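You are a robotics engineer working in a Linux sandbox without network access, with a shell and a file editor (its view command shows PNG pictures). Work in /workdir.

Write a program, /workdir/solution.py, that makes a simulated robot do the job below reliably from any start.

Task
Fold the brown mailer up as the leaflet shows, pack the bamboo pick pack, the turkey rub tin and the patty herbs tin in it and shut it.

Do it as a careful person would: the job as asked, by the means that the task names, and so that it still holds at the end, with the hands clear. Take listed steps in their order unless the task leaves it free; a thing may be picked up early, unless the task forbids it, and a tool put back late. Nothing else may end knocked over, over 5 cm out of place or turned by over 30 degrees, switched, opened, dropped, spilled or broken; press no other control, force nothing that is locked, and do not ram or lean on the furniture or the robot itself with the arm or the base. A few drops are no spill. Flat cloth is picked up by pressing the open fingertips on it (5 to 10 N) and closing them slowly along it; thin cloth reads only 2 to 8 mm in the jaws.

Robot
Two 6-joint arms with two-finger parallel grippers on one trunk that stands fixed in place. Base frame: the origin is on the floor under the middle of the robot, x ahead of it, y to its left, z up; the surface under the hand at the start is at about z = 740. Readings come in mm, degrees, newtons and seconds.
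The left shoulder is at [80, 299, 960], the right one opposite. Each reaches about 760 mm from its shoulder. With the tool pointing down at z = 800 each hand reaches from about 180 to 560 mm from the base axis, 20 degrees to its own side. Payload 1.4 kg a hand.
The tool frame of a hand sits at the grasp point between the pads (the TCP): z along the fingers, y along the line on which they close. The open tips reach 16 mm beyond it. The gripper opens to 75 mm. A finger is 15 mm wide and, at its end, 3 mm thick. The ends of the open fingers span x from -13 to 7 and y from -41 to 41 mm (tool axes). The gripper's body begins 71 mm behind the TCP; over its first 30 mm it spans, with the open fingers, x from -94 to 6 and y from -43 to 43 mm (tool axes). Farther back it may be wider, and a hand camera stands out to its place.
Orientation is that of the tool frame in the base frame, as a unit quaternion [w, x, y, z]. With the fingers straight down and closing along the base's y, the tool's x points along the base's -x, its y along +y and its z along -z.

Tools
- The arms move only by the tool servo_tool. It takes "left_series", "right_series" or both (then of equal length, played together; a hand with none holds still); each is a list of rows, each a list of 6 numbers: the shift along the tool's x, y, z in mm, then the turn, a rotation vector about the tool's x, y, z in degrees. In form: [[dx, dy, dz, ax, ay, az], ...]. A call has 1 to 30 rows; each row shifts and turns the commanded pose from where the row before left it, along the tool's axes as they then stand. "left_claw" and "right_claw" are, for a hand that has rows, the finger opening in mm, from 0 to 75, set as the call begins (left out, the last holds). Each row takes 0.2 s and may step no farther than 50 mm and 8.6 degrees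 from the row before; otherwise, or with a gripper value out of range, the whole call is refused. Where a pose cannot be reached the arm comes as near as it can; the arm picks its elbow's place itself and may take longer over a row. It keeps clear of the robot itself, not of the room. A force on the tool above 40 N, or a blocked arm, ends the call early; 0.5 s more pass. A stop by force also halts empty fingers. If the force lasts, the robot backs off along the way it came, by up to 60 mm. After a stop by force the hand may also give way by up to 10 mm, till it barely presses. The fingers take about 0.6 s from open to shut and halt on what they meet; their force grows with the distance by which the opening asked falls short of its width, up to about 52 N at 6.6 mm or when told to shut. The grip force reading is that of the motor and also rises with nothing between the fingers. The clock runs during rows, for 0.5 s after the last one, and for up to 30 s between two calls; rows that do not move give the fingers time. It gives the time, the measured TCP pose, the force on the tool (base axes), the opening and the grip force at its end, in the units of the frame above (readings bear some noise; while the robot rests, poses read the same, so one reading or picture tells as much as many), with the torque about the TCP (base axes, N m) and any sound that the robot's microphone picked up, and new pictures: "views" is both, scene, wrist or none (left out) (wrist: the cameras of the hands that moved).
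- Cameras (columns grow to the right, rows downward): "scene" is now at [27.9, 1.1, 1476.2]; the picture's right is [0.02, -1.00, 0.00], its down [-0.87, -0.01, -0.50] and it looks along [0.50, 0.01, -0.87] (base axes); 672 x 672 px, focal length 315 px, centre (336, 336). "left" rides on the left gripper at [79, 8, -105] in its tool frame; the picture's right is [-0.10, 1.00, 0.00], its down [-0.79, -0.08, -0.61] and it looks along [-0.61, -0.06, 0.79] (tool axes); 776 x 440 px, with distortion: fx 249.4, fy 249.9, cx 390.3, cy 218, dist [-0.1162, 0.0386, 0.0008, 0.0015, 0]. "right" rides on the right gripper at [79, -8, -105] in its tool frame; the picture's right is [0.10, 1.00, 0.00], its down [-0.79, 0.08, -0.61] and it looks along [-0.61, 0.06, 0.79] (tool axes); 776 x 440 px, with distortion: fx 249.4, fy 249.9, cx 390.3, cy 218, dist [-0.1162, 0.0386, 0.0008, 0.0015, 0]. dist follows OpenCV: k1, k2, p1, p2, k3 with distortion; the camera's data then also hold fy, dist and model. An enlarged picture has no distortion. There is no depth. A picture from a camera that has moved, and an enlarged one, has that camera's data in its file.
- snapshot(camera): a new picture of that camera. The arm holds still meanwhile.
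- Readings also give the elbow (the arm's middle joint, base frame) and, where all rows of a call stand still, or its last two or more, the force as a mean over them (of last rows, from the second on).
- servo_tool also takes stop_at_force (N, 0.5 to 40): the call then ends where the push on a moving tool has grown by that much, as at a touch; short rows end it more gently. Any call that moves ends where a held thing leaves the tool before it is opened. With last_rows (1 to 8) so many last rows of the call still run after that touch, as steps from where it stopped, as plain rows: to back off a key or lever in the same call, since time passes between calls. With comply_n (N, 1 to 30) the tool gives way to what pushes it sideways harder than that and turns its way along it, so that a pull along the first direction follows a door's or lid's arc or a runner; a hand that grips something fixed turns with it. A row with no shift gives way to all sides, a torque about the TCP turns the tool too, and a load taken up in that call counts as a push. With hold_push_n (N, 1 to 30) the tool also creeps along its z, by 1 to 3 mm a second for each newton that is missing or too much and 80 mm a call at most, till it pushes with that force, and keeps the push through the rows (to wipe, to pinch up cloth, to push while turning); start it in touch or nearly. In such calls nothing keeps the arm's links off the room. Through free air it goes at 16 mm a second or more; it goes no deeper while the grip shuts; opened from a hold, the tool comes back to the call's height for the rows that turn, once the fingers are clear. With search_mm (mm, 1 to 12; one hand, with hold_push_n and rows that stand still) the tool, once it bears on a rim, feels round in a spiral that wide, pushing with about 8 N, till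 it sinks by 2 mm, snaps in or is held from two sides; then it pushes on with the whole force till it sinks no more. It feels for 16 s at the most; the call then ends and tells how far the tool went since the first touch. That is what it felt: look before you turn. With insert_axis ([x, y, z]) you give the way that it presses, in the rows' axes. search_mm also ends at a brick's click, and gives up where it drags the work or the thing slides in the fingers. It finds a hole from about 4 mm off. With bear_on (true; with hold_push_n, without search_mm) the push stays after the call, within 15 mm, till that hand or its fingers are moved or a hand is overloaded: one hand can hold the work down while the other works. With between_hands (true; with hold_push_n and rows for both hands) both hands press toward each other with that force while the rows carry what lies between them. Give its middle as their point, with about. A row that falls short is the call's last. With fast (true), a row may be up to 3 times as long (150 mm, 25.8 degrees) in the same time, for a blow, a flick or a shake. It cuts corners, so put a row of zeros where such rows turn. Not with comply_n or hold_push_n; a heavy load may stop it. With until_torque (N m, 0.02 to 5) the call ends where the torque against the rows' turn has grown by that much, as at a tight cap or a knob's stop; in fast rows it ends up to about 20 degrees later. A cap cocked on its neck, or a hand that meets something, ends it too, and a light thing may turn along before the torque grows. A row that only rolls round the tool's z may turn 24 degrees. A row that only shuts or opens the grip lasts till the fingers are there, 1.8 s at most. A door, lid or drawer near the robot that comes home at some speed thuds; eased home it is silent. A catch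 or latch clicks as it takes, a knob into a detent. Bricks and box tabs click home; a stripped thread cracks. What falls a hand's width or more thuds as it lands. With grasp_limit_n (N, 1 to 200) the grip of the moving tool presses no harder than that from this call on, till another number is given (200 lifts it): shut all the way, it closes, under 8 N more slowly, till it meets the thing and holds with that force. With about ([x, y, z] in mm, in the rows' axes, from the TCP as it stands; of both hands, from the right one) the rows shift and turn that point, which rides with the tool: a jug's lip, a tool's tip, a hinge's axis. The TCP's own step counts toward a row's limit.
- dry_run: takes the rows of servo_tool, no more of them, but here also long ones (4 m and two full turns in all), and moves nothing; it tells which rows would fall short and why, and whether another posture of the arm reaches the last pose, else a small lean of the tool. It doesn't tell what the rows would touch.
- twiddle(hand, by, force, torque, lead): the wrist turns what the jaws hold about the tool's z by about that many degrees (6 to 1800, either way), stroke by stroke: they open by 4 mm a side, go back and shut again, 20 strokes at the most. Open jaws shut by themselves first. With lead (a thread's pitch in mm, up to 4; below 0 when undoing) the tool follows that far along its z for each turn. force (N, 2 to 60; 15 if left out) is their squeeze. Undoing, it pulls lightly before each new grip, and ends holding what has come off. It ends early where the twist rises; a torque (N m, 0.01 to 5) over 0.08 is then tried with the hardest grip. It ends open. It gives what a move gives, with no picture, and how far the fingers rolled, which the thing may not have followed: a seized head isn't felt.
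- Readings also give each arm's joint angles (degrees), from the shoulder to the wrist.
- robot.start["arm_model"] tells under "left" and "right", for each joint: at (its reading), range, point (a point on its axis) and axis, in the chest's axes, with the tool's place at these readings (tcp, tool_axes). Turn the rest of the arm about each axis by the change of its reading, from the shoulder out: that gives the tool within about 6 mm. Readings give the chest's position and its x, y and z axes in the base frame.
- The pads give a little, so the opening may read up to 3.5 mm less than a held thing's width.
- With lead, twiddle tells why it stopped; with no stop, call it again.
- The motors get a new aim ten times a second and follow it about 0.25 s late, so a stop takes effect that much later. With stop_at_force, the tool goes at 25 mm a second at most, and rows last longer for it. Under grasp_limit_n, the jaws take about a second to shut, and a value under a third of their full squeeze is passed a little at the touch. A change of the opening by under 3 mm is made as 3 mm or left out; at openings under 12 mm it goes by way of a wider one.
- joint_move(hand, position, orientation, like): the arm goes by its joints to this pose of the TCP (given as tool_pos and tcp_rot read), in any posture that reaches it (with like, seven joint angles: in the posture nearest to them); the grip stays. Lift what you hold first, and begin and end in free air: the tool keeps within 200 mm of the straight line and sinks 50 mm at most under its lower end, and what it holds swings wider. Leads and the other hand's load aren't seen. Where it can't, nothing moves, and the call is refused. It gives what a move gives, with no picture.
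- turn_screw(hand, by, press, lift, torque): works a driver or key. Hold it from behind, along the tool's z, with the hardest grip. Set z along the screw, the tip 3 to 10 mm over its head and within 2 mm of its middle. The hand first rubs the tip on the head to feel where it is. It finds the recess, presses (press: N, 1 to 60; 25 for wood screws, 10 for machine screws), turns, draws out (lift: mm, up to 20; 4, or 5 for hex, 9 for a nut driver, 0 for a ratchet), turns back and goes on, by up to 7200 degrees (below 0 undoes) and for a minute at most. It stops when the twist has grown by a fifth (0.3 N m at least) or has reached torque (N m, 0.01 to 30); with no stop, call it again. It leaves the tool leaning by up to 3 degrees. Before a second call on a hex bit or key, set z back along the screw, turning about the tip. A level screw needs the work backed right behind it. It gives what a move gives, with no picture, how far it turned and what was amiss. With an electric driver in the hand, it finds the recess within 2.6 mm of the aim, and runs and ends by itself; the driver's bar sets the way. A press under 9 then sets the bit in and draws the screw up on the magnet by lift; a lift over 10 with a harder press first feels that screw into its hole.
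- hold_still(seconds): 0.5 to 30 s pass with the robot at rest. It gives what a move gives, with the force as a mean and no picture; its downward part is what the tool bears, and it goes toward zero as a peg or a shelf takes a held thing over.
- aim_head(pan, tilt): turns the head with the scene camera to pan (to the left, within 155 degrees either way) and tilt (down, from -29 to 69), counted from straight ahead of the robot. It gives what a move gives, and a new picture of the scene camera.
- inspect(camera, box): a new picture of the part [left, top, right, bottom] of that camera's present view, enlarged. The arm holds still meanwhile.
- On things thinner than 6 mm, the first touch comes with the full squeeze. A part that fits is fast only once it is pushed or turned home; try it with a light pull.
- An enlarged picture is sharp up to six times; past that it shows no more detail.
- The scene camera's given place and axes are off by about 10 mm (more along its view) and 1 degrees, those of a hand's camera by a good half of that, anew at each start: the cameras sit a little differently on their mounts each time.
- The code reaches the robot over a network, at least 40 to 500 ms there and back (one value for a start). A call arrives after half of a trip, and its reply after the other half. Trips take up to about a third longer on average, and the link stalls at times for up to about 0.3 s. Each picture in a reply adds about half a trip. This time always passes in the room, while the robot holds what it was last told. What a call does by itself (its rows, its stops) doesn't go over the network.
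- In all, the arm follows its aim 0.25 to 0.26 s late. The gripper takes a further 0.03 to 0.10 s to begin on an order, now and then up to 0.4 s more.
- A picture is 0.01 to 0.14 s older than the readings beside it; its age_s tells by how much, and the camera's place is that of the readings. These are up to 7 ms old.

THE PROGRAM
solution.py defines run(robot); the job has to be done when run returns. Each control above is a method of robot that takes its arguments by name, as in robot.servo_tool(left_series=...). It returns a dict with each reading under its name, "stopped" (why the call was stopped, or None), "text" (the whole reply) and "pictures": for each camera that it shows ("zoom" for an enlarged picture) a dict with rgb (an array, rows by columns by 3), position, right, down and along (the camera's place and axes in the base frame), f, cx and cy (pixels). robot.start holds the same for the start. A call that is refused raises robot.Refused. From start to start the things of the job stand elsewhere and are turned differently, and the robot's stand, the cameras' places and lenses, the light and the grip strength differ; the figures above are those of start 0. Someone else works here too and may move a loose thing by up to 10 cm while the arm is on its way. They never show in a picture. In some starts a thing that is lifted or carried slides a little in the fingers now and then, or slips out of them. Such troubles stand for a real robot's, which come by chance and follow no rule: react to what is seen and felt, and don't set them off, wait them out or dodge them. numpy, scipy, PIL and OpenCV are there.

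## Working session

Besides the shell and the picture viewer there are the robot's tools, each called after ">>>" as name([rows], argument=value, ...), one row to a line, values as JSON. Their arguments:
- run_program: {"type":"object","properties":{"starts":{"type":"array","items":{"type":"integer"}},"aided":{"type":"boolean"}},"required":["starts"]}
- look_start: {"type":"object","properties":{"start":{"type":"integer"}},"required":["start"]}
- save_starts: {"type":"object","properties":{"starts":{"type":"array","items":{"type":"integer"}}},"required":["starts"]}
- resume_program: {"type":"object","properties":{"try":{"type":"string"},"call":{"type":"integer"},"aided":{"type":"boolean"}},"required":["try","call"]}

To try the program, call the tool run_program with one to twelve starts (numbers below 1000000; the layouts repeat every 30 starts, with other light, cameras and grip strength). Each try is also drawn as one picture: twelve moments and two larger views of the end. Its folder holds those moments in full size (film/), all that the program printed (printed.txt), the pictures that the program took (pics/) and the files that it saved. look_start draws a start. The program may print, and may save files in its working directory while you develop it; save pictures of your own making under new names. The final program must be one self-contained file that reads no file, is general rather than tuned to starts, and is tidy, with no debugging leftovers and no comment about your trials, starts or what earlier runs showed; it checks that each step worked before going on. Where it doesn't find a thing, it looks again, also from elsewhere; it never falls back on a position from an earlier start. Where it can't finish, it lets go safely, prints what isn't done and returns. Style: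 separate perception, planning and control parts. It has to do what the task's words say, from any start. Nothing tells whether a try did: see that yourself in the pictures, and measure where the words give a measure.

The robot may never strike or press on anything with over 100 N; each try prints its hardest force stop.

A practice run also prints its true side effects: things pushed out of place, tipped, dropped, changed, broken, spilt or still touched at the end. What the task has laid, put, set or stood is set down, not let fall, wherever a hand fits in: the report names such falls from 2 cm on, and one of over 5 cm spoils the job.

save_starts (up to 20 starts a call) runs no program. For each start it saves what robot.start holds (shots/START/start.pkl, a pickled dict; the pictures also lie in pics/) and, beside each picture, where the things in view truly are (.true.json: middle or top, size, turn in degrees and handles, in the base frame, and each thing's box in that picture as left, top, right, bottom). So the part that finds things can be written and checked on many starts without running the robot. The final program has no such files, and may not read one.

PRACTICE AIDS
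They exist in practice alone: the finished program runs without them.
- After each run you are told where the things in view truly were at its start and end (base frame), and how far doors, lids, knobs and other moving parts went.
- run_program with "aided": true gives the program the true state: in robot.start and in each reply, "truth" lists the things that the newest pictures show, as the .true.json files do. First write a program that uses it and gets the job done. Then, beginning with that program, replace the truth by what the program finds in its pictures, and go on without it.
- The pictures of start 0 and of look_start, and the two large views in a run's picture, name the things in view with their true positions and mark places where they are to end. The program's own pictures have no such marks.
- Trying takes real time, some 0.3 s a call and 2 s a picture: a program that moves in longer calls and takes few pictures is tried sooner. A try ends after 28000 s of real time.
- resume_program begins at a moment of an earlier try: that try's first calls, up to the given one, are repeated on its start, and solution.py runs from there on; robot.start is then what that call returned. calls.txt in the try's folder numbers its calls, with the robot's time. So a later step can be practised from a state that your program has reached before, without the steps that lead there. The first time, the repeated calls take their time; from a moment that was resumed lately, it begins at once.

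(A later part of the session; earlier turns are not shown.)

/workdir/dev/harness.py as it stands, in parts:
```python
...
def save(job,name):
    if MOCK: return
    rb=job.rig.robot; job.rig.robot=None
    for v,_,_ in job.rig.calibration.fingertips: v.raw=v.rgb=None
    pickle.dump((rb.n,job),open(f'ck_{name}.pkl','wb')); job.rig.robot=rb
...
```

View /tmp/b.png

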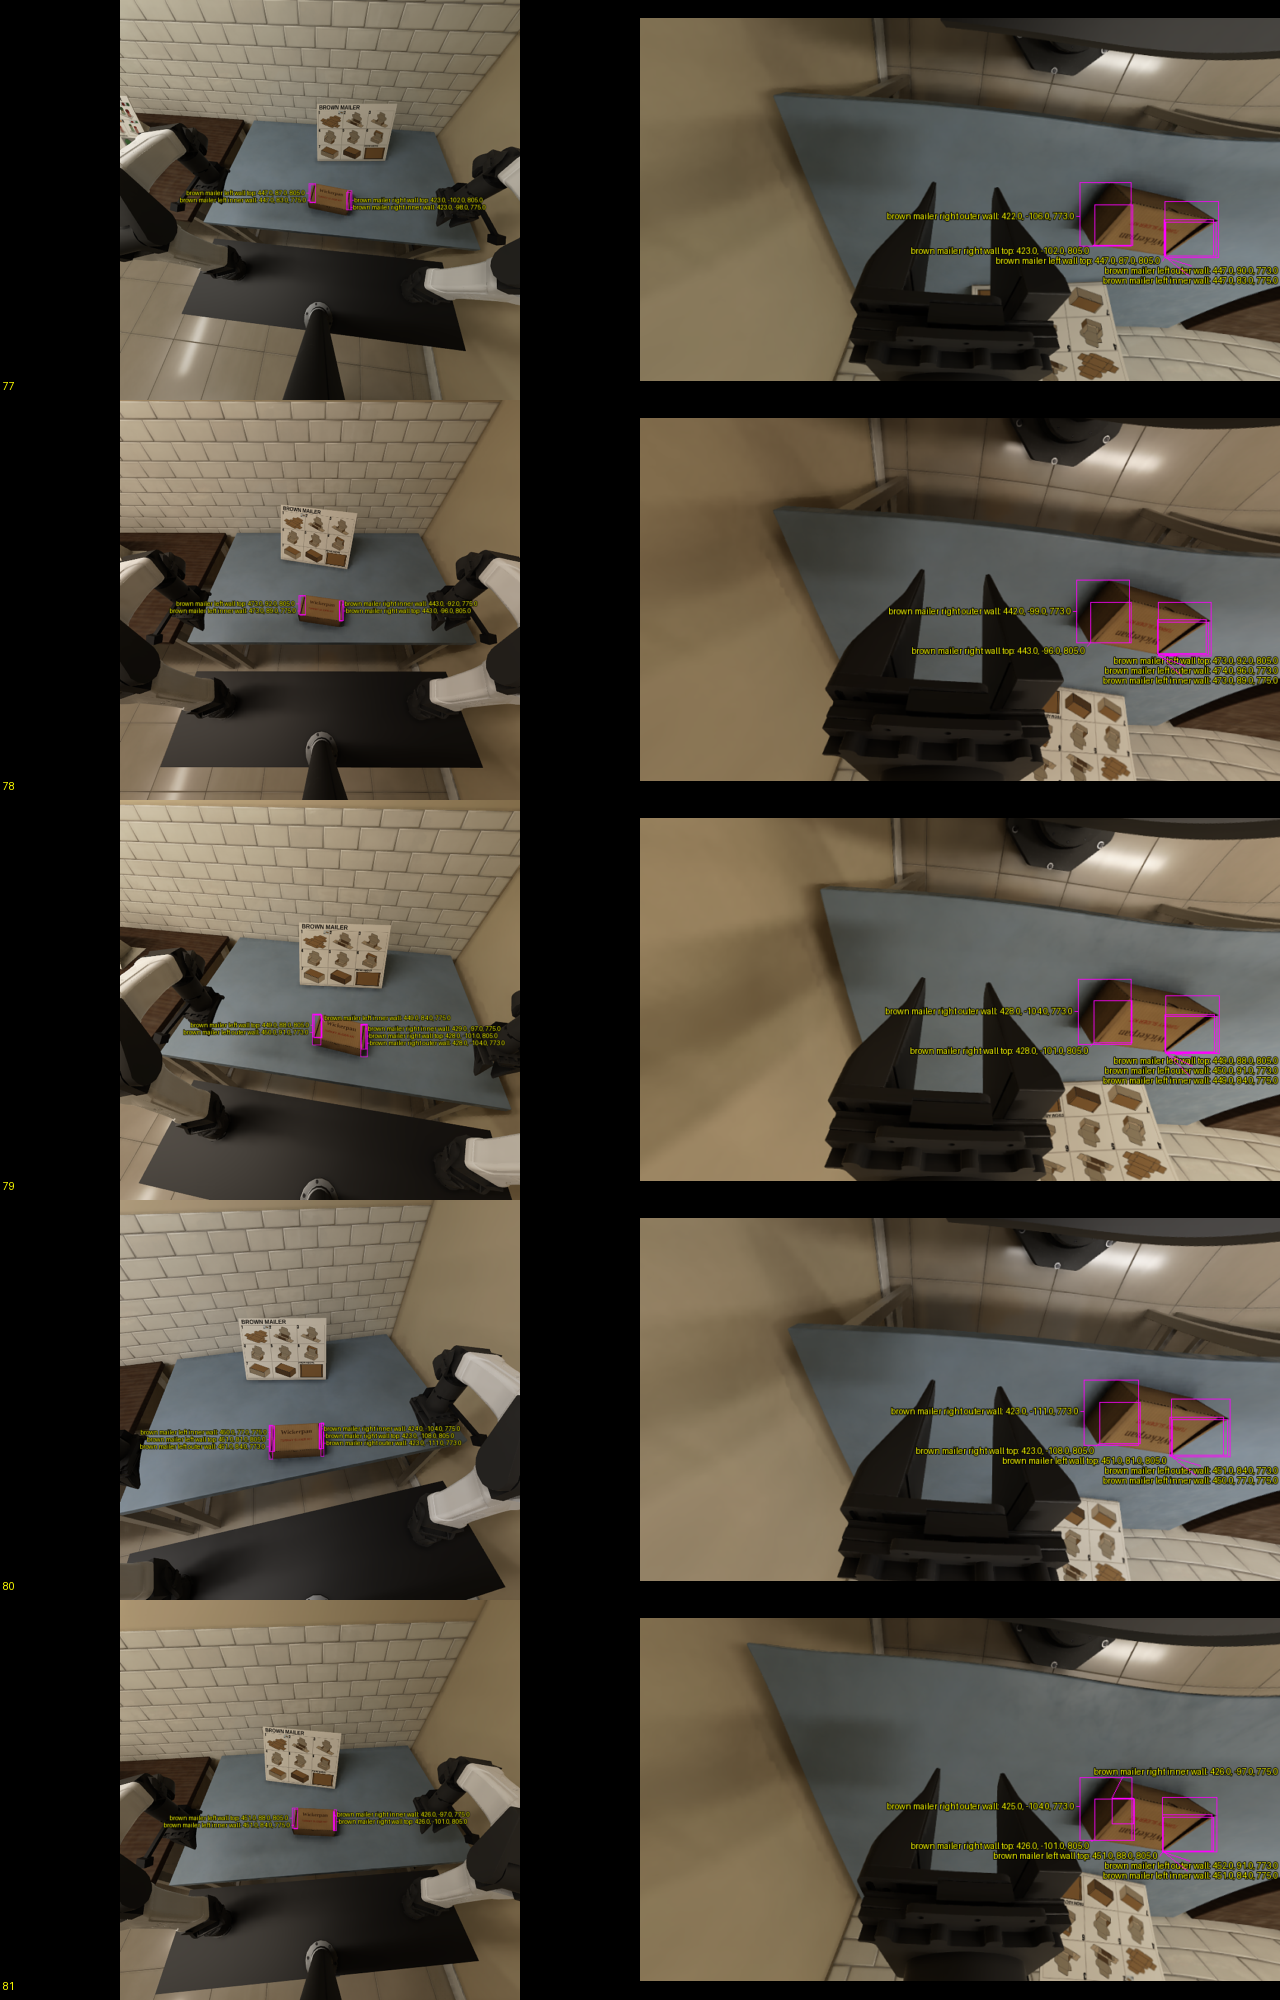

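>>> run_program(starts=[82,83,84,85,86,87,88,89,90,91])

```text
start 82: the program ran to its end; ended at 826 s after 549 calls; force stops 0; side effects: none; picture: runs/086_start82/film.png
truly, at the start (base frame, mm): brown mailer middle [456.0, 42.0, 741.0], turned -173.0 degrees; bamboo pick pack middle [327.0, -326.0, 749.0], turned -34.0 degrees; brown mailer inside top [456.0, 38.0, 743.0], turned -173.0 degrees; turkey rub tin middle [370.0, 410.0, 750.0], turned -37.0 degrees; patty herbs tin middle [383.0, 233.0, 750.0], turned -52.0 degrees; brown mailer right back ear middle [347.0, -58.0, 741.0], turned to 0.0 degrees (shut 90.0, open 0.0); brown mailer right lid wing middle [367.0, -145.0, 741.0], turned to 0.0 degrees (shut 90.0, open 0.0); brown mailer right outer wall middle [327.0, 27.0, 741.0], turned to -0.0 degrees (shut 90.0, open 0.0); brown mailer right wall top middle [292.0, 22.0, 741.0], turned to 0.0 degrees (shut 90.0, open 0.0); brown mailer right inner wall middle [258.0, 18.0, 741.0], turned to 0.0 degrees (shut 90.0, open 0.0); brown mailer back wall middle [466.0, -46.0, 741.0], turned to -0.0 degrees (shut 90.0, open 0.0); brown mailer right front ear middle [327.0, 114.0, 741.0], turned to -0.0 degrees (shut 90.0, open 0.0); brown mailer lid middle [477.0, -131.0, 741.0], turned to -0.0 degrees (shut 90.0, open 0.0); brown mailer front wall middle [446.0, 129.0, 741.0], turned to 0.0 degrees (shut 90.0, open 0.0); brown mailer tuck flap middle [486.0, -213.0, 741.0], turned to -0.0 degrees (shut 90.0, open 0.0); brown mailer left front ear middle [565.0, 142.0, 741.0], turned to -0.0 degrees (shut 90.0, open 0.0)
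truly, at the end (base frame, mm): brown mailer right wall top middle [404.0, -94.0, 805.0], turned to 80.2 degrees (shut 90.0, open 0.0); brown mailer right outer wall middle [403.0, -97.0, 773.0], turned to 89.6 degrees (shut 90.0, open 0.0); brown mailer left wall top middle [432.0, 95.0, 805.0], turned to 80.4 degrees (shut 90.0, open 0.0); brown mailer right inner wall middle [404.0, -90.0, 775.0], turned to 99.1 degrees (shut 90.0, open 0.0); brown mailer right lid wing middle [406.0, -86.0, 779.0], turned to 89.3 degrees (shut 90.0, open 0.0); brown mailer left outer wall middle [432.0, 98.0, 773.0], turned to 89.6 degrees (shut 90.0, open 0.0); brown mailer left inner wall middle [431.0, 91.0, 775.0], turned to 98.8 degrees (shut 90.0, open 0.0); brown mailer left lid wing middle [432.0, 87.0, 779.0], turned to 89.1 degrees (shut 90.0, open 0.0); brown mailer front wall middle [361.0, 9.0, 773.0], turned to 89.2 degrees (shut 90.0, open 0.0); brown mailer tuck flap middle [364.0, 8.0, 772.0], turned to 88.4 degrees (shut 90.0, open 0.0)
truly, parts that move: brown mailer right back ear turns from 90 (shut) to 0 (open) degrees: 0 at the start, -47.9 to 158.5 on the way, 89.5 at the end; brown mailer right lid wing turns from 90 (shut) to 0 (open) degrees: 0 at the start, 0 to 161.3 on the way, 89.3 at the end; brown mailer right outer wall turns from 90 (shut) to 0 (open) degrees: -0 at the start, -0 to 90.4 on the way, 89.6 at the end; brown mailer right wall top turns from 90 (shut) to 0 (open) degrees: 0 at the start, 0 to 97.3 on the way, 80.2 at the end; brown mailer right inner wall turns from 90 (shut) to 0 (open) degrees: 0 at the start, 0 to 110.3 on the way, 99.1 at the end; brown mailer back wall turns from 90 (shut) to 0 (open) degrees: -0 at the start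, -0 to 153.7 on the way, 91.2 at the end; brown mailer right front ear turns from 90 (shut) to 0 (open) degrees: -0 at the start, -0 to 163.5 on the way, 89.5 at the end; brown mailer lid turns from 90 (shut) to 0 (open) degrees: -0 at the start, -33 to 91.2 on the way, 91.2 at the end
The mailer is folded, packed and shut.

start 83: the program ran to its end; ended at 940 s after 534 calls; force stops 0; side effects: none; picture: runs/086_start83/film.png
truly, at the start (base frame, mm): brown mailer middle [469.0, -67.0, 741.0], turned -29.0 degrees; bamboo pick pack middle [273.0, -357.0, 749.0], turned 62.0 degrees; brown mailer inside top [470.0, -63.0, 743.0], turned -29.0 degrees; turkey rub tin middle [279.0, 169.0, 750.0], turned 173.0 degrees; patty herbs tin middle [463.0, 299.0, 750.0], turned -42.0 degrees; brown mailer left inner wall middle [295.0, 31.0, 741.0], turned to 0.0 degrees (shut 90.0, open 0.0); brown mailer left wall top middle [325.0, 15.0, 741.0], turned to 0.0 degrees (shut 90.0, open 0.0); brown mailer left back ear middle [407.0, 68.0, 741.0], turned to 0.0 degrees (shut 90.0, open 0.0); brown mailer left outer wall middle [355.0, -3.0, 741.0], turned to -0.0 degrees (shut 90.0, open 0.0); brown mailer left lid wing middle [459.0, 140.0, 741.0], turned to 0.0 degrees (shut 90.0, open 0.0); brown mailer left front ear middle [321.0, -83.0, 741.0], turned to -0.0 degrees (shut 90.0, open 0.0); brown mailer back wall middle [512.0, 10.0, 741.0], turned to -0.0 degrees (shut 90.0, open 0.0); brown mailer lid middle [554.0, 85.0, 741.0], turned to -0.0 degrees (shut 90.0, open 0.0); brown mailer front wall middle [425.0, -143.0, 741.0], turned to 0.0 degrees (shut 90.0, open 0.0); brown mailer tuck flap middle [595.0, 157.0, 741.0],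 turned to -0.0 degrees (shut 90.0, open 0.0); brown mailer right back ear middle [616.0, -50.0, 741.0], turned to 0.0 degrees (shut 90.0, open 0.0)
truly, at the end (base frame, mm): brown mailer right wall top middle [396.0, -101.0, 805.0], turned to 80.0 degrees (shut 90.0, open 0.0); brown mailer right outer wall middle [395.0, -104.0, 773.0], turned to 89.6 degrees (shut 90.0, open 0.0); brown mailer right inner wall middle [396.0, -97.0, 775.0], turned to 99.2 degrees (shut 90.0, open 0.0); brown mailer right lid wing middle [398.0, -93.0, 779.0], turned to 89.9 degrees (shut 90.0, open 0.0); brown mailer left wall top middle [432.0, 86.0, 805.0], turned to 80.6 degrees (shut 90.0, open 0.0); brown mailer left outer wall middle [433.0, 89.0, 773.0], turned to 89.6 degrees (shut 90.0, open 0.0); brown mailer left inner wall middle [431.0, 82.0, 775.0], turned to 98.7 degrees (shut 90.0, open 0.0); brown mailer left lid wing middle [431.0, 78.0, 779.0], turned to 89.9 degrees (shut 90.0, open 0.0); brown mailer lid middle [414.0, -8.0, 802.0], turned to 91.2 degrees (shut 90.0, open 0.0); brown mailer front wall middle [358.0, 3.0, 773.0], turned to 89.2 degrees (shut 90.0, open 0.0)
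truly, parts that move: brown mailer left inner wall turns from 90 (shut) to 0 (open) degrees: 0 at the start, 0 to 108.5 on the way, 98.7 at the end; brown mailer left wall top turns from 90 (shut) to 0 (open) degrees: 0 at the start, 0 to 98.1 on the way, 80.6 at the end; brown mailer left back ear turns from 90 (shut) to 0 (open) degrees: 0 at the start, -27.6 to 161 on the way, 89.5 at the end; brown mailer left outer wall turns from 90 (shut) to 0 (open) degrees: -0 at the start, -0 to 90.4 on the way, 89.6 at the end; brown mailer left lid wing turns from 90 (shut) to 0 (open) degrees: 0 at the start, -14.9 to 161.1 on the way, 89.9 at the end; brown mailer left front ear turns from 90 (shut) to 0 (open) degrees: -0 at the start, -0 to 166.2 on the way, 89.5 at the end; brown mailer back wall turns from 90 (shut) to 0 (open) degrees: -0 at the start, -0 to 147.5 on the way, 91.2 at the end; brown mailer lid turns from 90 (shut) to 0 (open) degrees: -0 at the start, -26.1 to 91.2 on the way, 91.2 at the end
The mailer is folded, packed and shut.

start 84: the program ran to its end; ended at 912 s after 571 calls; force stops 0; side effects: none; picture: runs/086_start84/film.png
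truly, at the start (base frame, mm): brown mailer middle [454.0, -99.0, 741.0], turned 49.0 degrees; bamboo pick pack middle [587.0, -289.0, 749.0], turned 0.0 degrees; brown mailer inside top [451.0, -97.0, 743.0], turned 49.0 degrees; turkey rub tin middle [626.0, 165.0, 750.0], turned 104.0 degrees; patty herbs tin middle [361.0, 288.0, 750.0], turned -160.0 degrees; brown mailer left outer wall middle [368.0, -197.0, 741.0], turned to -0.0 degrees (shut 90.0, open 0.0); brown mailer left wall top middle [345.0, -224.0, 741.0], turned to 0.0 degrees (shut 90.0, open 0.0); brown mailer left inner wall middle [323.0, -250.0, 741.0], turned to 0.0 degrees (shut 90.0, open 0.0); brown mailer left front ear middle [440.0, -247.0, 741.0], turned to -0.0 degrees (shut 90.0, open 0.0); brown mailer left back ear middle [309.0, -133.0, 741.0], turned to 0.0 degrees (shut 90.0, open 0.0); brown mailer tuck flap middle [260.0, 69.0, 741.0], turned to -0.0 degrees (shut 90.0, open 0.0); brown mailer right lid wing middle [394.0, 99.0, 741.0], turned to 0.0 degrees (shut 90.0, open 0.0); brown mailer front wall middle [520.0, -157.0, 741.0], turned to 0.0 degrees (shut 90.0, open 0.0); brown mailer lid middle [322.0, 15.0, 741.0], turned to -0.0 degrees (shut 90.0, open 0.0); brown mailer back wall middle [387.0, -41.0, 741.0], turned to -0.0 degrees (shut 90.0, open 0.0); brown mailer left lid wing middle [249.0, -68.0, 741.0], turned to 0.0 degrees (shut 90.0, open 0.0)
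truly, at the end (base frame, mm): brown mailer right wall top middle [419.0, -99.0, 805.0], turned to 80.7 degrees (shut 90.0, open 0.0); brown mailer right outer wall middle [419.0, -102.0, 773.0], turned to 89.6 degrees (shut 90.0, open 0.0); brown mailer right inner wall middle [419.0, -95.0, 775.0], turned to 98.6 degrees (shut 90.0, open 0.0); brown mailer right lid wing middle [421.0, -90.0, 779.0], turned to 90.1 degrees (shut 90.0, open 0.0); brown mailer left wall top middle [442.0, 91.0, 805.0], turned to 80.4 degrees (shut 90.0, open 0.0); brown mailer left outer wall middle [442.0, 94.0, 773.0], turned to 89.6 degrees (shut 90.0, open 0.0); brown mailer left inner wall middle [441.0, 87.0, 775.0], turned to 98.9 degrees (shut 90.0, open 0.0); brown mailer left lid wing middle [442.0, 83.0, 779.0], turned to 89.1 degrees (shut 90.0, open 0.0)
truly, parts that move: brown mailer left outer wall turns from 90 (shut) to 0 (open) degrees: -0 at the start, -0 to 90.4 on the way, 89.6 at the end; brown mailer left wall top turns from 90 (shut) to 0 (open) degrees: 0 at the start, 0 to 98.1 on the way, 80.4 at the end; brown mailer left inner wall turns from 90 (shut) to 0 (open) degrees: 0 at the start, 0 to 108.1 on the way, 98.9 at the end; brown mailer left front ear turns from 90 (shut) to 0 (open) degrees: -0 at the start, -0 to 167.1 on the way, 89.5 at the end; brown mailer left back ear turns from 90 (shut) to 0 (open) degrees: 0 at the start, -42.3 to 162.2 on the way, 89.5 at the end; brown mailer tuck flap turns from 90 (shut) to 0 (open) degrees: -0 at the start, -2.8 to 131.5 on the way, 88.4 at the end; brown mailer right lid wing turns from 90 (shut) to 0 (open) degrees: 0 at the start, -1.9 to 161.5 on the way, 90.1 at the end; brown mailer front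 wall turns from 90 (shut) to 0 (open) degrees: 0 at the start, 0 to 91.2 on the way, 89.2 at the end
The mailer is folded, packed and shut.

start 85: the program ran to its end; ended at 738 s after 511 calls; force stops 0; side effects: none; picture: runs/086_start85/film.png
truly, at the start (base frame, mm): brown mailer middle [448.0, 130.0, 741.0], turned -117.0 degrees; bamboo pick pack middle [669.0, -247.0, 749.0], turned 118.0 degrees; brown mailer inside top [452.0, 128.0, 743.0], turned -117.0 degrees; turkey rub tin middle [379.0, 426.0, 750.0], turned -96.0 degrees; patty herbs tin middle [550.0, 410.0, 750.0], turned 114.0 degrees; brown mailer right front ear middle [317.0, 62.0, 741.0], turned to -0.0 degrees (shut 90.0, open 0.0); brown mailer right inner wall middle [359.0, -48.0, 741.0], turned to 0.0 degrees (shut 90.0, open 0.0); brown mailer right wall top middle [374.0, -17.0, 741.0], turned to 0.0 degrees (shut 90.0, open 0.0); brown mailer right outer wall middle [390.0, 14.0, 741.0], turned to -0.0 degrees (shut 90.0, open 0.0); brown mailer left front ear middle [425.0, 276.0, 741.0], turned to -0.0 degrees (shut 90.0, open 0.0); brown mailer right back ear middle [472.0, -16.0, 741.0], turned to 0.0 degrees (shut 90.0, open 0.0); brown mailer left wall top middle [522.0, 277.0, 741.0], turned to 0.0 degrees (shut 90.0, open 0.0); brown mailer left inner wall middle [538.0, 308.0, 741.0], turned to 0.0 degrees (shut 90.0, open 0.0); brown mailer left outer wall middle [507.0, 246.0, 741.0], turned to -0.0 degrees (shut 90.0, open 0.0); brown mailer front wall middle [370.0, 169.0, 741.0], turned to 0.0 degrees (shut 90.0, open 0.0); brown mailer back wall middle [527.0, 90.0, 741.0], turned to -0.0 degrees (shut 90.0, open 0.0)
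truly, at the end (base frame, mm): brown mailer right wall top middle [429.0, -75.0, 805.0], turned to 80.2 degrees (shut 90.0, open 0.0); brown mailer right outer wall middle [429.0, -78.0, 773.0], turned to 89.6 degrees (shut 90.0, open 0.0); brown mailer left wall top middle [454.0, 114.0, 805.0], turned to 80.4 degrees (shut 90.0, open 0.0); brown mailer right inner wall middle [430.0, -71.0, 775.0], turned to 99.0 degrees (shut 90.0, open 0.0); brown mailer right lid wing middle [431.0, -67.0, 779.0], turned to 90.0 degrees (shut 90.0, open 0.0); brown mailer left outer wall middle [454.0, 117.0, 773.0], turned to 89.6 degrees (shut 90.0, open 0.0); brown mailer left inner wall middle [453.0, 110.0, 775.0], turned to 98.9 degrees (shut 90.0, open 0.0); brown mailer left lid wing middle [454.0, 105.0, 779.0], turned to 90.7 degrees (shut 90.0, open 0.0); brown mailer front wall middle [385.0, 27.0, 773.0], turned to 89.3 degrees (shut 90.0, open 0.0)
truly, parts that move: brown mailer right front ear turns from 90 (shut) to 0 (open) degrees: -0 at the start, -0 to 163.1 on the way, 89.5 at the end; brown mailer right inner wall turns from 90 (shut) to 0 (open) degrees: 0 at the start, 0 to 110.2 on the way, 99 at the end; brown mailer right wall top turns from 90 (shut) to 0 (open) degrees: 0 at the start, -0.1 to 94.6 on the way, 80.2 at the end; brown mailer right outer wall turns from 90 (shut) to 0 (open) degrees: -0 at the start, -0 to 90.4 on the way, 89.6 at the end; brown mailer left front ear turns from 90 (shut) to 0 (open) degrees: -0 at the start, -0 to 168.3 on the way, 89.5 at the end; brown mailer right back ear turns from 90 (shut) to 0 (open) degrees: 0 at the start, -54.9 to 159.3 on the way, 89.5 at the end; brown mailer left wall top turns from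 90 (shut) to 0 (open) degrees: 0 at the start, 0 to 98.1 on the way, 80.4 at the end; brown mailer left inner wall turns from 90 (shut) to 0 (open) degrees: 0 at the start, 0 to 108 on the way, 98.9 at the end
The mailer is folded, packed and shut.

start 86: the program ran to its end; ended at 960 s after 528 calls; force stops 0; side effects: none; picture: runs/086_start86/film.png
truly, at the start (base frame, mm): brown mailer middle [448.0, -113.0, 741.0], turned -15.0 degrees; bamboo pick pack middle [305.0, -414.0, 749.0], turned -23.0 degrees; brown mailer inside top [449.0, -109.0, 743.0], turned -15.0 degrees; turkey rub tin middle [384.0, 294.0, 750.0], turned 89.0 degrees; patty herbs tin middle [283.0, 72.0, 750.0], turned -152.0 degrees; brown mailer left front ear middle [310.0, -166.0, 741.0], turned to -0.0 degrees (shut 90.0, open 0.0); brown mailer left lid wing middle [387.0, 84.0, 741.0], turned to 0.0 degrees (shut 90.0, open 0.0); brown mailer front wall middle [426.0, -198.0, 741.0], turned to 0.0 degrees (shut 90.0, open 0.0); brown mailer left back ear middle [355.0, 2.0, 741.0], turned to 0.0 degrees (shut 90.0, open 0.0); brown mailer left outer wall middle [323.0, -80.0, 741.0], turned to -0.0 degrees (shut 90.0, open 0.0); brown mailer left wall top middle [289.0, -71.0, 741.0], turned to 0.0 degrees (shut 90.0, open 0.0); brown mailer left inner wall middle [256.0, -62.0, 741.0], turned to 0.0 degrees (shut 90.0, open 0.0); brown mailer lid middle [493.0, 55.0, 741.0], turned to -0.0 degrees (shut 90.0, open 0.0); brown mailer back wall middle [471.0, -28.0, 741.0], turned to -0.0 degrees (shut 90.0, open 0.0); brown mailer right front ear middle [542.0, -228.0, 741.0], turned to -0.0 degrees (shut 90.0, open 0.0); brown mailer tuck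 flap middle [515.0, 135.0, 741.0], turned to -0.0 degrees (shut 90.0, open 0.0)
truly, at the end (base frame, mm): brown mailer right wall top middle [427.0, -95.0, 805.0], turned to 80.3 degrees (shut 90.0, open 0.0); brown mailer right outer wall middle [427.0, -98.0, 773.0], turned to 89.6 degrees (shut 90.0, open 0.0); brown mailer left wall top middle [446.0, 95.0, 805.0], turned to 80.3 degrees (shut 90.0, open 0.0); brown mailer right inner wall middle [428.0, -91.0, 775.0], turned to 98.9 degrees (shut 90.0, open 0.0); brown mailer right lid wing middle [429.0, -87.0, 779.0], turned to 89.3 degrees (shut 90.0, open 0.0); brown mailer left outer wall middle [447.0, 98.0, 773.0], turned to 89.6 degrees (shut 90.0, open 0.0); brown mailer left inner wall middle [446.0, 91.0, 775.0], turned to 98.9 degrees (shut 90.0, open 0.0); brown mailer left lid wing middle [446.0, 86.0, 779.0], turned to 90.8 degrees (shut 90.0, open 0.0)
truly, parts that move: brown mailer left front ear turns from 90 (shut) to 0 (open) degrees: -0 at the start, -0 to 165 on the way, 89.5 at the end; brown mailer left lid wing turns from 90 (shut) to 0 (open) degrees: 0 at the start, -15.6 to 162.1 on the way, 90.8 at the end; brown mailer front wall turns from 90 (shut) to 0 (open) degrees: 0 at the start, 0 to 90.8 on the way, 89.2 at the end; brown mailer left back ear turns from 90 (shut) to 0 (open) degrees: 0 at the start, -52.1 to 161.5 on the way, 89.5 at the end; brown mailer left outer wall turns from 90 (shut) to 0 (open) degrees: -0 at the start, -0 to 90.4 on the way, 89.6 at the end; brown mailer left wall top turns from 90 (shut) to 0 (open) degrees: 0 at the start, 0 to 98 on the way, 80.3 at the end; brown mailer left inner wall turns from 90 (shut) to 0 (open) degrees: 0 at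 the start, 0 to 108 on the way, 98.9 at the end; brown mailer lid turns from 90 (shut) to 0 (open) degrees: -0 at the start, -34.2 to 91.2 on the way, 91.2 at the end
The mailer is folded, packed and shut.

start 87: the program ran to its end; ended at 818 s after 537 calls; force stops 0; side effects: none; picture: runs/086_start87/film.png
truly, at the start (base frame, mm): brown mailer middle [473.0, -37.0, 741.0], turned -111.0 degrees; bamboo pick pack middle [568.0, -327.0, 749.0], turned 41.0 degrees; brown mailer inside top [476.0, -38.0, 743.0], turned -111.0 degrees; turkey rub tin middle [489.0, 278.0, 750.0], turned -2.0 degrees; patty herbs tin middle [673.0, 228.0, 750.0], turned 8.0 degrees; brown mailer right front ear middle [348.0, -117.0, 741.0], turned to -0.0 degrees (shut 90.0, open 0.0); brown mailer left front ear middle [436.0, 106.0, 741.0], turned to -0.0 degrees (shut 90.0, open 0.0); brown mailer right outer wall middle [425.0, -158.0, 741.0], turned to -0.0 degrees (shut 90.0, open 0.0); brown mailer right wall top middle [413.0, -190.0, 741.0], turned to 0.0 degrees (shut 90.0, open 0.0); brown mailer front wall middle [391.0, -5.0, 741.0], turned to 0.0 degrees (shut 90.0, open 0.0); brown mailer right inner wall middle [400.0, -222.0, 741.0], turned to 0.0 degrees (shut 90.0, open 0.0); brown mailer left wall top middle [533.0, 117.0, 741.0], turned to 0.0 degrees (shut 90.0, open 0.0); brown mailer left outer wall middle [520.0, 84.0, 741.0], turned to -0.0 degrees (shut 90.0, open 0.0); brown mailer left inner wall middle [545.0, 149.0, 741.0], turned to 0.0 degrees (shut 90.0, open 0.0); brown mailer right back ear middle [510.0, -180.0, 741.0], turned to 0.0 degrees (shut 90.0, open 0.0); brown mailer back wall middle [555.0, -69.0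, 741.0], turned to -0.0 degrees (shut 90.0, open 0.0)
truly, at the end (base frame, mm): brown mailer right wall top middle [415.0, -106.0, 805.0], turned to 79.8 degrees (shut 90.0, open 0.0); brown mailer right outer wall middle [415.0, -109.0, 773.0], turned to 89.6 degrees (shut 90.0, open 0.0); brown mailer right inner wall middle [416.0, -102.0, 775.0], turned to 99.4 degrees (shut 90.0, open 0.0); brown mailer right lid wing middle [418.0, -98.0, 779.0], turned to 90.1 degrees (shut 90.0, open 0.0); brown mailer left wall top middle [444.0, 82.0, 805.0], turned to 80.2 degrees (shut 90.0, open 0.0); brown mailer left outer wall middle [444.0, 86.0, 773.0], turned to 89.6 degrees (shut 90.0, open 0.0); brown mailer left inner wall middle [443.0, 79.0, 775.0], turned to 99.0 degrees (shut 90.0, open 0.0); brown mailer left lid wing middle [444.0, 74.0, 779.0], turned to 89.5 degrees (shut 90.0, open 0.0)
truly, parts that move: brown mailer right front ear turns from 90 (shut) to 0 (open) degrees: -0 at the start, -0 to 162.5 on the way, 89.5 at the end; brown mailer left front ear turns from 90 (shut) to 0 (open) degrees: -0 at the start, -0 to 168.8 on the way, 89.5 at the end; brown mailer right outer wall turns from 90 (shut) to 0 (open) degrees: -0 at the start, -0 to 90.4 on the way, 89.6 at the end; brown mailer right wall top turns from 90 (shut) to 0 (open) degrees: 0 at the start, 0 to 91.7 on the way, 79.8 at the end; brown mailer front wall turns from 90 (shut) to 0 (open) degrees: 0 at the start, 0 to 91 on the way, 89.2 at the end; brown mailer right inner wall turns from 90 (shut) to 0 (open) degrees: 0 at the start, 0 to 110.3 on the way, 99.4 at the end; brown mailer left wall top turns from 90 (shut) to 0 (open) degrees: 0 at the start, 0 to 98.7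 on the way, 80.2 at the end; brown mailer left outer wall turns from 90 (shut) to 0 (open) degrees: -0 at the start, -0 to 90.4 on the way, 89.6 at the end
Trying to fold the left side wall: the right hand can't reach [346.   1. 901.]
The mailer is folded, packed and shut.

start 88: the program ran to its end; ended at 816 s after 535 calls; force stops 0; side effects: none; picture: runs/086_start88/film.png
truly, at the start (base frame, mm): brown mailer middle [480.0, -184.0, 741.0], turned -17.0 degrees; bamboo pick pack middle [472.0, -413.0, 749.0], turned -5.0 degrees; brown mailer inside top [481.0, -180.0, 743.0], turned -17.0 degrees; turkey rub tin middle [510.0, 186.0, 750.0], turned 139.0 degrees; patty herbs tin middle [324.0, 172.0, 750.0], turned -38.0 degrees; brown mailer left front ear middle [340.0, -232.0, 741.0], turned to -0.0 degrees (shut 90.0, open 0.0); brown mailer left lid wing middle [425.0, 16.0, 741.0], turned to 0.0 degrees (shut 90.0, open 0.0); brown mailer left wall top middle [322.0, -136.0, 741.0], turned to -0.0 degrees (shut 90.0, open 0.0); brown mailer left outer wall middle [356.0, -146.0, 741.0], turned to -0.0 degrees (shut 90.0, open 0.0); brown mailer left inner wall middle [290.0, -126.0, 741.0], turned to 0.0 degrees (shut 90.0, open 0.0); brown mailer left back ear middle [390.0, -66.0, 741.0], turned to 0.0 degrees (shut 90.0, open 0.0); brown mailer front wall middle [454.0, -268.0, 741.0], turned to 0.0 degrees (shut 90.0, open 0.0); brown mailer lid middle [531.0, -17.0, 741.0], turned to -0.0 degrees (shut 90.0, open 0.0); brown mailer back wall middle [506.0, -99.0, 741.0], turned to -0.0 degrees (shut 90.0, open 0.0); brown mailer tuck flap middle [555.0, 62.0, 741.0], turned to -0.0 degrees (shut 90.0, open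 0.0); brown mailer right front ear middle [570.0, -302.0, 741.0], turned to -0.0 degrees (shut 90.0, open 0.0)
truly, at the end (base frame, mm): brown mailer right wall top middle [434.0, -89.0, 805.0], turned to 81.3 degrees (shut 90.0, open 0.0); brown mailer right outer wall middle [434.0, -93.0, 773.0], turned to 89.6 degrees (shut 90.0, open 0.0); brown mailer right inner wall middle [435.0, -86.0, 775.0], turned to 97.9 degrees (shut 90.0, open 0.0); brown mailer left wall top middle [455.0, 100.0, 805.0], turned to 80.3 degrees (shut 90.0, open 0.0); brown mailer right lid wing middle [436.0, -82.0, 779.0], turned to 89.1 degrees (shut 90.0, open 0.0); brown mailer left outer wall middle [455.0, 103.0, 773.0], turned to 89.6 degrees (shut 90.0, open 0.0); brown mailer left inner wall middle [455.0, 96.0, 775.0], turned to 98.9 degrees (shut 90.0, open 0.0); brown mailer left lid wing middle [455.0, 90.0, 779.0], turned to 93.2 degrees (shut 90.0, open 0.0)
truly, parts that move: brown mailer left front ear turns from 90 (shut) to 0 (open) degrees: -0 at the start, -0 to 165.3 on the way, 89.5 at the end; brown mailer left lid wing turns from 90 (shut) to 0 (open) degrees: 0 at the start, -16.3 to 158.9 on the way, 93.2 at the end; brown mailer left wall top turns from 90 (shut) to 0 (open) degrees: -0 at the start, -0 to 98 on the way, 80.3 at the end; brown mailer left outer wall turns from 90 (shut) to 0 (open) degrees: -0 at the start, -0 to 90.4 on the way, 89.6 at the end; brown mailer left inner wall turns from 90 (shut) to 0 (open) degrees: 0 at the start, 0 to 107.7 on the way, 98.9 at the end; brown mailer left back ear turns from 90 (shut) to 0 (open) degrees: 0 at the start, -48.5 to 161.3 on the way, 89.5 at the end; brown mailer front wall turns from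 90 (shut) to 0 (open) degrees: 0 at the start, 0 to 90.8 on the way, 89.2 at the end; brown mailer lid turns from 90 (shut) to 0 (open) degrees: -0 at the start, -33.7 to 91.2 on the way, 91.2 at the end
The mailer is folded, packed and shut.

start 89: the program ran to its end; ended at 698 s after 513 calls; force stops 0; side effects: none; picture: runs/086_start89/film.png
truly, at the start (base frame, mm): brown mailer middle [495.0, -77.0, 741.0], turned -41.0 degrees; bamboo pick pack middle [289.0, -156.0, 749.0], turned 100.0 degrees; brown mailer inside top [498.0, -74.0, 743.0], turned -41.0 degrees; turkey rub tin middle [280.0, 379.0, 750.0], turned -31.0 degrees; patty herbs tin middle [473.0, 386.0, 750.0], turned 28.0 degrees; brown mailer left front ear middle [348.0, -65.0, 741.0], turned to -0.0 degrees (shut 90.0, open 0.0); brown mailer left inner wall middle [344.0, 52.0, 741.0], turned to 0.0 degrees (shut 90.0, open 0.0); brown mailer left wall top middle [370.0, 30.0, 741.0], turned to 0.0 degrees (shut 90.0, open 0.0); brown mailer left outer wall middle [396.0, 7.0, 741.0], turned to -0.0 degrees (shut 90.0, open 0.0); brown mailer left lid wing middle [525.0, 127.0, 741.0], turned to 0.0 degrees (shut 90.0, open 0.0); brown mailer left back ear middle [460.0, 67.0, 741.0], turned to 0.0 degrees (shut 90.0, open 0.0); brown mailer front wall middle [438.0, -144.0, 741.0], turned to 0.0 degrees (shut 90.0, open 0.0); brown mailer back wall middle [553.0, -10.0, 741.0], turned to -0.0 degrees (shut 90.0, open 0.0); brown mailer lid middle [609.0, 55.0, 741.0], turned to -0.0 degrees (shut 90.0, open 0.0); brown mailer tuck flap middle [662.0, 118.0, 741.0], turned to -0.0 degrees (shut 90.0, open 0.0); brown mailer right front ear middle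 [530.0, -221.0, 741.0], turned to -0.0 degrees (shut 90.0, open 0.0)
truly, at the end (base frame, mm): brown mailer right wall top middle [416.0, -96.0, 805.0], turned to 80.1 degrees (shut 90.0, open 0.0); brown mailer right outer wall middle [415.0, -99.0, 773.0], turned to 89.6 degrees (shut 90.0, open 0.0); brown mailer left wall top middle [450.0, 92.0, 805.0], turned to 80.5 degrees (shut 90.0, open 0.0); brown mailer right inner wall middle [417.0, -92.0, 775.0], turned to 99.2 degrees (shut 90.0, open 0.0); brown mailer right lid wing middle [418.0, -87.0, 779.0], turned to 92.6 degrees (shut 90.0, open 0.0); brown mailer left outer wall middle [451.0, 95.0, 773.0], turned to 89.6 degrees (shut 90.0, open 0.0); brown mailer left inner wall middle [449.0, 88.0, 775.0], turned to 98.8 degrees (shut 90.0, open 0.0); brown mailer left lid wing middle [449.0, 82.0, 779.0], turned to 93.0 degrees (shut 90.0, open 0.0); brown mailer front wall middle [377.0, 8.0, 773.0], turned to 89.2 degrees (shut 90.0, open 0.0); brown mailer tuck flap middle [380.0, 8.0, 772.0], turned to 88.4 degrees (shut 90.0, open 0.0)
truly, parts that move: brown mailer left front ear turns from 90 (shut) to 0 (open) degrees: -0 at the start, -0 to 166.9 on the way, 89.5 at the end; brown mailer left inner wall turns from 90 (shut) to 0 (open) degrees: 0 at the start, 0 to 105.9 on the way, 98.8 at the end; brown mailer left wall top turns from 90 (shut) to 0 (open) degrees: 0 at the start, 0 to 97.9 on the way, 80.5 at the end; brown mailer left outer wall turns from 90 (shut) to 0 (open) degrees: -0 at the start, -0 to 90.4 on the way, 89.6 at the end; brown mailer left lid wing turns from 90 (shut) to 0 (open) degrees: 0 at the start, -15.3 to 160.7 on the way, 93 at the end; brown mailer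 left back ear turns from 90 (shut) to 0 (open) degrees: 0 at the start, -38.6 to 163.3 on the way, 89.5 at the end; brown mailer front wall turns from 90 (shut) to 0 (open) degrees: 0 at the start, 0 to 90.4 on the way, 89.2 at the end; brown mailer back wall turns from 90 (shut) to 0 (open) degrees: -0 at the start, -0 to 151 on the way, 91.2 at the end
The mailer is folded, packed and shut.

start 90: the program ran to its end; ended at 756 s after 564 calls; force stops 0; side effects: none; picture: runs/086_start90/film.png
truly, at the start (base frame, mm): brown mailer middle [405.0, 184.0, 741.0], turned 162.0 degrees; bamboo pick pack middle [307.0, -386.0, 749.0], turned 104.0 degrees; brown mailer inside top [404.0, 180.0, 743.0], turned 162.0 degrees; turkey rub tin middle [460.0, 465.0, 750.0], turned 68.0 degrees; patty herbs tin middle [254.0, 386.0, 750.0], turned 116.0 degrees; brown mailer right lid wing middle [247.0, 50.0, 741.0], turned to 0.0 degrees (shut 90.0, open 0.0); brown mailer tuck flap middle [327.0, -62.0, 741.0], turned to -0.0 degrees (shut 90.0, open 0.0); brown mailer lid middle [352.0, 17.0, 741.0], turned to -0.0 degrees (shut 90.0, open 0.0); brown mailer right back ear middle [265.0, 137.0, 741.0], turned to 0.0 degrees (shut 90.0, open 0.0); brown mailer back wall middle [379.0, 99.0, 741.0], turned to -0.0 degrees (shut 90.0, open 0.0); brown mailer right front ear middle [317.0, 302.0, 741.0], turned to -0.0 degrees (shut 90.0, open 0.0); brown mailer right wall top middle [248.0, 233.0, 741.0], turned to 0.0 degrees (shut 90.0, open 0.0); brown mailer right inner wall middle [215.0, 244.0, 741.0], turned to 0.0 degrees (shut 90.0, open 0.0); brown mailer right outer wall middle [281.0, 223.0, 741.0], turned to -0.0 degrees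 (shut 90.0, open 0.0); brown mailer left lid wing middle [457.0, -16.0, 741.0], turned to 0.0 degrees (shut 90.0, open 0.0); brown mailer left back ear middle [493.0, 65.0, 741.0], turned to 0.0 degrees (shut 90.0, open 0.0)
truly, at the end (base frame, mm): brown mailer right wall top middle [432.0, -90.0, 805.0], turned to 81.0 degrees (shut 90.0, open 0.0); brown mailer left wall top middle [452.0, 99.0, 805.0], turned to 80.4 degrees (shut 90.0, open 0.0); brown mailer right outer wall middle [432.0, -93.0, 773.0], turned to 89.6 degrees (shut 90.0, open 0.0); brown mailer right inner wall middle [433.0, -86.0, 775.0], turned to 98.2 degrees (shut 90.0, open 0.0); brown mailer right lid wing middle [434.0, -82.0, 779.0], turned to 89.1 degrees (shut 90.0, open 0.0); brown mailer left outer wall middle [453.0, 103.0, 773.0], turned to 89.6 degrees (shut 90.0, open 0.0); brown mailer left inner wall middle [452.0, 96.0, 775.0], turned to 98.9 degrees (shut 90.0, open 0.0); brown mailer left lid wing middle [452.0, 91.0, 779.0], turned to 89.1 degrees (shut 90.0, open 0.0)
truly, parts that move: brown mailer right lid wing turns from 90 (shut) to 0 (open) degrees: 0 at the start, 0 to 161.2 on the way, 89.1 at the end; brown mailer tuck flap turns from 90 (shut) to 0 (open) degrees: -0 at the start, -1.6 to 129 on the way, 88.4 at the end; brown mailer lid turns from 90 (shut) to 0 (open) degrees: -0 at the start, -34 to 91.2 on the way, 91.2 at the end; brown mailer right back ear turns from 90 (shut) to 0 (open) degrees: 0 at the start, -50.6 to 160.6 on the way, 89.5 at the end; brown mailer back wall turns from 90 (shut) to 0 (open) degrees: -0 at the start, -0 to 154.6 on the way, 91.2 at the end; brown mailer right front ear turns from 90 (shut) to 0 (open) degrees: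 -0 at the start, -0 to 162.8 on the way, 89.5 at the end; brown mailer right wall top turns from 90 (shut) to 0 (open) degrees: 0 at the start, 0 to 96.2 on the way, 81 at the end; brown mailer right inner wall turns from 90 (shut) to 0 (open) degrees: 0 at the start, 0 to 110.4 on the way, 98.2 at the end
Trying to pack the patty herbs tin: a move was cut short (stopped in row 6 (left hand): the held thing left the tool; the commanded pose is now the measured one)
The mailer is folded, packed and shut.

start 91: the program ran to its end; ended at 890 s after 536 calls; force stops 0; side effects: none; picture: runs/086_start91/film.png
truly, at the start (base frame, mm): brown mailer middle [469.0, -163.0, 741.0], turned -22.0 degrees; bamboo pick pack middle [327.0, -425.0, 749.0], turned -45.0 degrees; brown mailer inside top [470.0, -159.0, 743.0], turned -22.0 degrees; turkey rub tin middle [429.0, 238.0, 750.0], turned 101.0 degrees; patty herbs tin middle [297.0, 198.0, 750.0], turned -27.0 degrees; brown mailer left inner wall middle [284.0, -89.0, 741.0], turned to 0.0 degrees (shut 90.0, open 0.0); brown mailer left back ear middle [390.0, -38.0, 741.0], turned to 0.0 degrees (shut 90.0, open 0.0); brown mailer left wall top middle [316.0, -102.0, 741.0], turned to 0.0 degrees (shut 90.0, open 0.0); brown mailer left lid wing middle [432.0, 40.0, 741.0], turned to 0.0 degrees (shut 90.0, open 0.0); brown mailer left outer wall middle [348.0, -115.0, 741.0], turned to -0.0 degrees (shut 90.0, open 0.0); brown mailer left front ear middle [325.0, -199.0, 741.0], turned to -0.0 degrees (shut 90.0, open 0.0); brown mailer front wall middle [436.0, -244.0, 741.0], turned to 0.0 degrees (shut 90.0, open 0.0); brown mailer back wall middle [502.0, -81.0, 741.0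], turned to -0.0 degrees (shut 90.0, open 0.0); brown mailer lid middle [534.0, -1.0, 741.0], turned to -0.0 degrees (shut 90.0, open 0.0); brown mailer right front ear middle [548.0, -288.0, 741.0], turned to -0.0 degrees (shut 90.0, open 0.0); brown mailer tuck flap middle [565.0, 76.0, 741.0], turned to -0.0 degrees (shut 90.0, open 0.0)
truly, at the end (base frame, mm): brown mailer right wall top middle [433.0, -92.0, 805.0], turned to 80.2 degrees (shut 90.0, open 0.0); brown mailer right outer wall middle [433.0, -95.0, 773.0], turned to 89.6 degrees (shut 90.0, open 0.0); brown mailer right inner wall middle [434.0, -88.0, 775.0], turned to 99.1 degrees (shut 90.0, open 0.0); brown mailer left wall top middle [463.0, 97.0, 805.0], turned to 79.9 degrees (shut 90.0, open 0.0); brown mailer right lid wing middle [435.0, -83.0, 779.0], turned to 90.6 degrees (shut 90.0, open 0.0); brown mailer left outer wall middle [463.0, 100.0, 773.0], turned to 89.6 degrees (shut 90.0, open 0.0); brown mailer left inner wall middle [462.0, 93.0, 775.0], turned to 99.3 degrees (shut 90.0, open 0.0); brown mailer left lid wing middle [462.0, 89.0, 779.0], turned to 89.1 degrees (shut 90.0, open 0.0)
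truly, parts that move: brown mailer left inner wall turns from 90 (shut) to 0 (open) degrees: 0 at the start, 0 to 108.5 on the way, 99.3 at the end; brown mailer left back ear turns from 90 (shut) to 0 (open) degrees: 0 at the start, -50.5 to 162 on the way, 89.5 at the end; brown mailer left wall top turns from 90 (shut) to 0 (open) degrees: 0 at the start, 0 to 94.1 on the way, 79.9 at the end; brown mailer left lid wing turns from 90 (shut) to 0 (open) degrees: 0 at the start, -15.6 to 158.4 on the way, 89.1 at the end; brown mailer left outer wall turns from 90 (shut) to 0 (open) degrees: -0 at the start, -0 to 90.4 on the way, 89.6 at the end; brown mailer left front ear turns from 90 (shut) to 0 (open) degrees: -0 at the start, -0 to 162 on the way, 89.5 at the end; brown mailer front wall turns from 90 (shut) to 0 (open) degrees: 0 at the start, 0 to 90.8 on the way, 89.2 at the end; brown mailer back wall turns from 90 (shut) to 0 (open) degrees: -0 at the start, -0 to 154.6 on the way, 91.2 at the end
The mailer is folded, packed and shut.
```

```bash
cd /workdir && ls runs/086_start82 && python3 - <<'E'
import glob
from PIL import Image, ImageDraw
runs=sorted(glob.glob('runs/086_*'),key=lambda p:int(p.split('start')[-1]))
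for name,rs in (('a',runs[:5]),('b',runs[5:])):
    W=Image.new('RGB',(1500,260*5))
    for j,r in enumerate(rs):
        f=lambda k:sorted(glob.glob(f'{r}/pics/*_{k}.png'))
        z=f('zoom'); ims=[]
        for p in (z[-11],z[-1]):
            im=Image.open(p); w,h=im.size; ims.append(im.crop((w*.2,h*.2,w*.8,h*.8)).resize((300,260)))
        ims+=[Image.open(f(k)[-1]).resize((450,260)) for k in ('left','right')]; x=0
        for im in ims: W.paste(im,(x,260*j)); x+=im.width
        ImageDraw.Draw(W).text((3,260*j+3),r[-11:],fill=(255,255,0))
    W.save(f'/tmp/{name}.png')
E
```

```text
calls.txt
film
film.png
pics
printed.txt
solution.py
```

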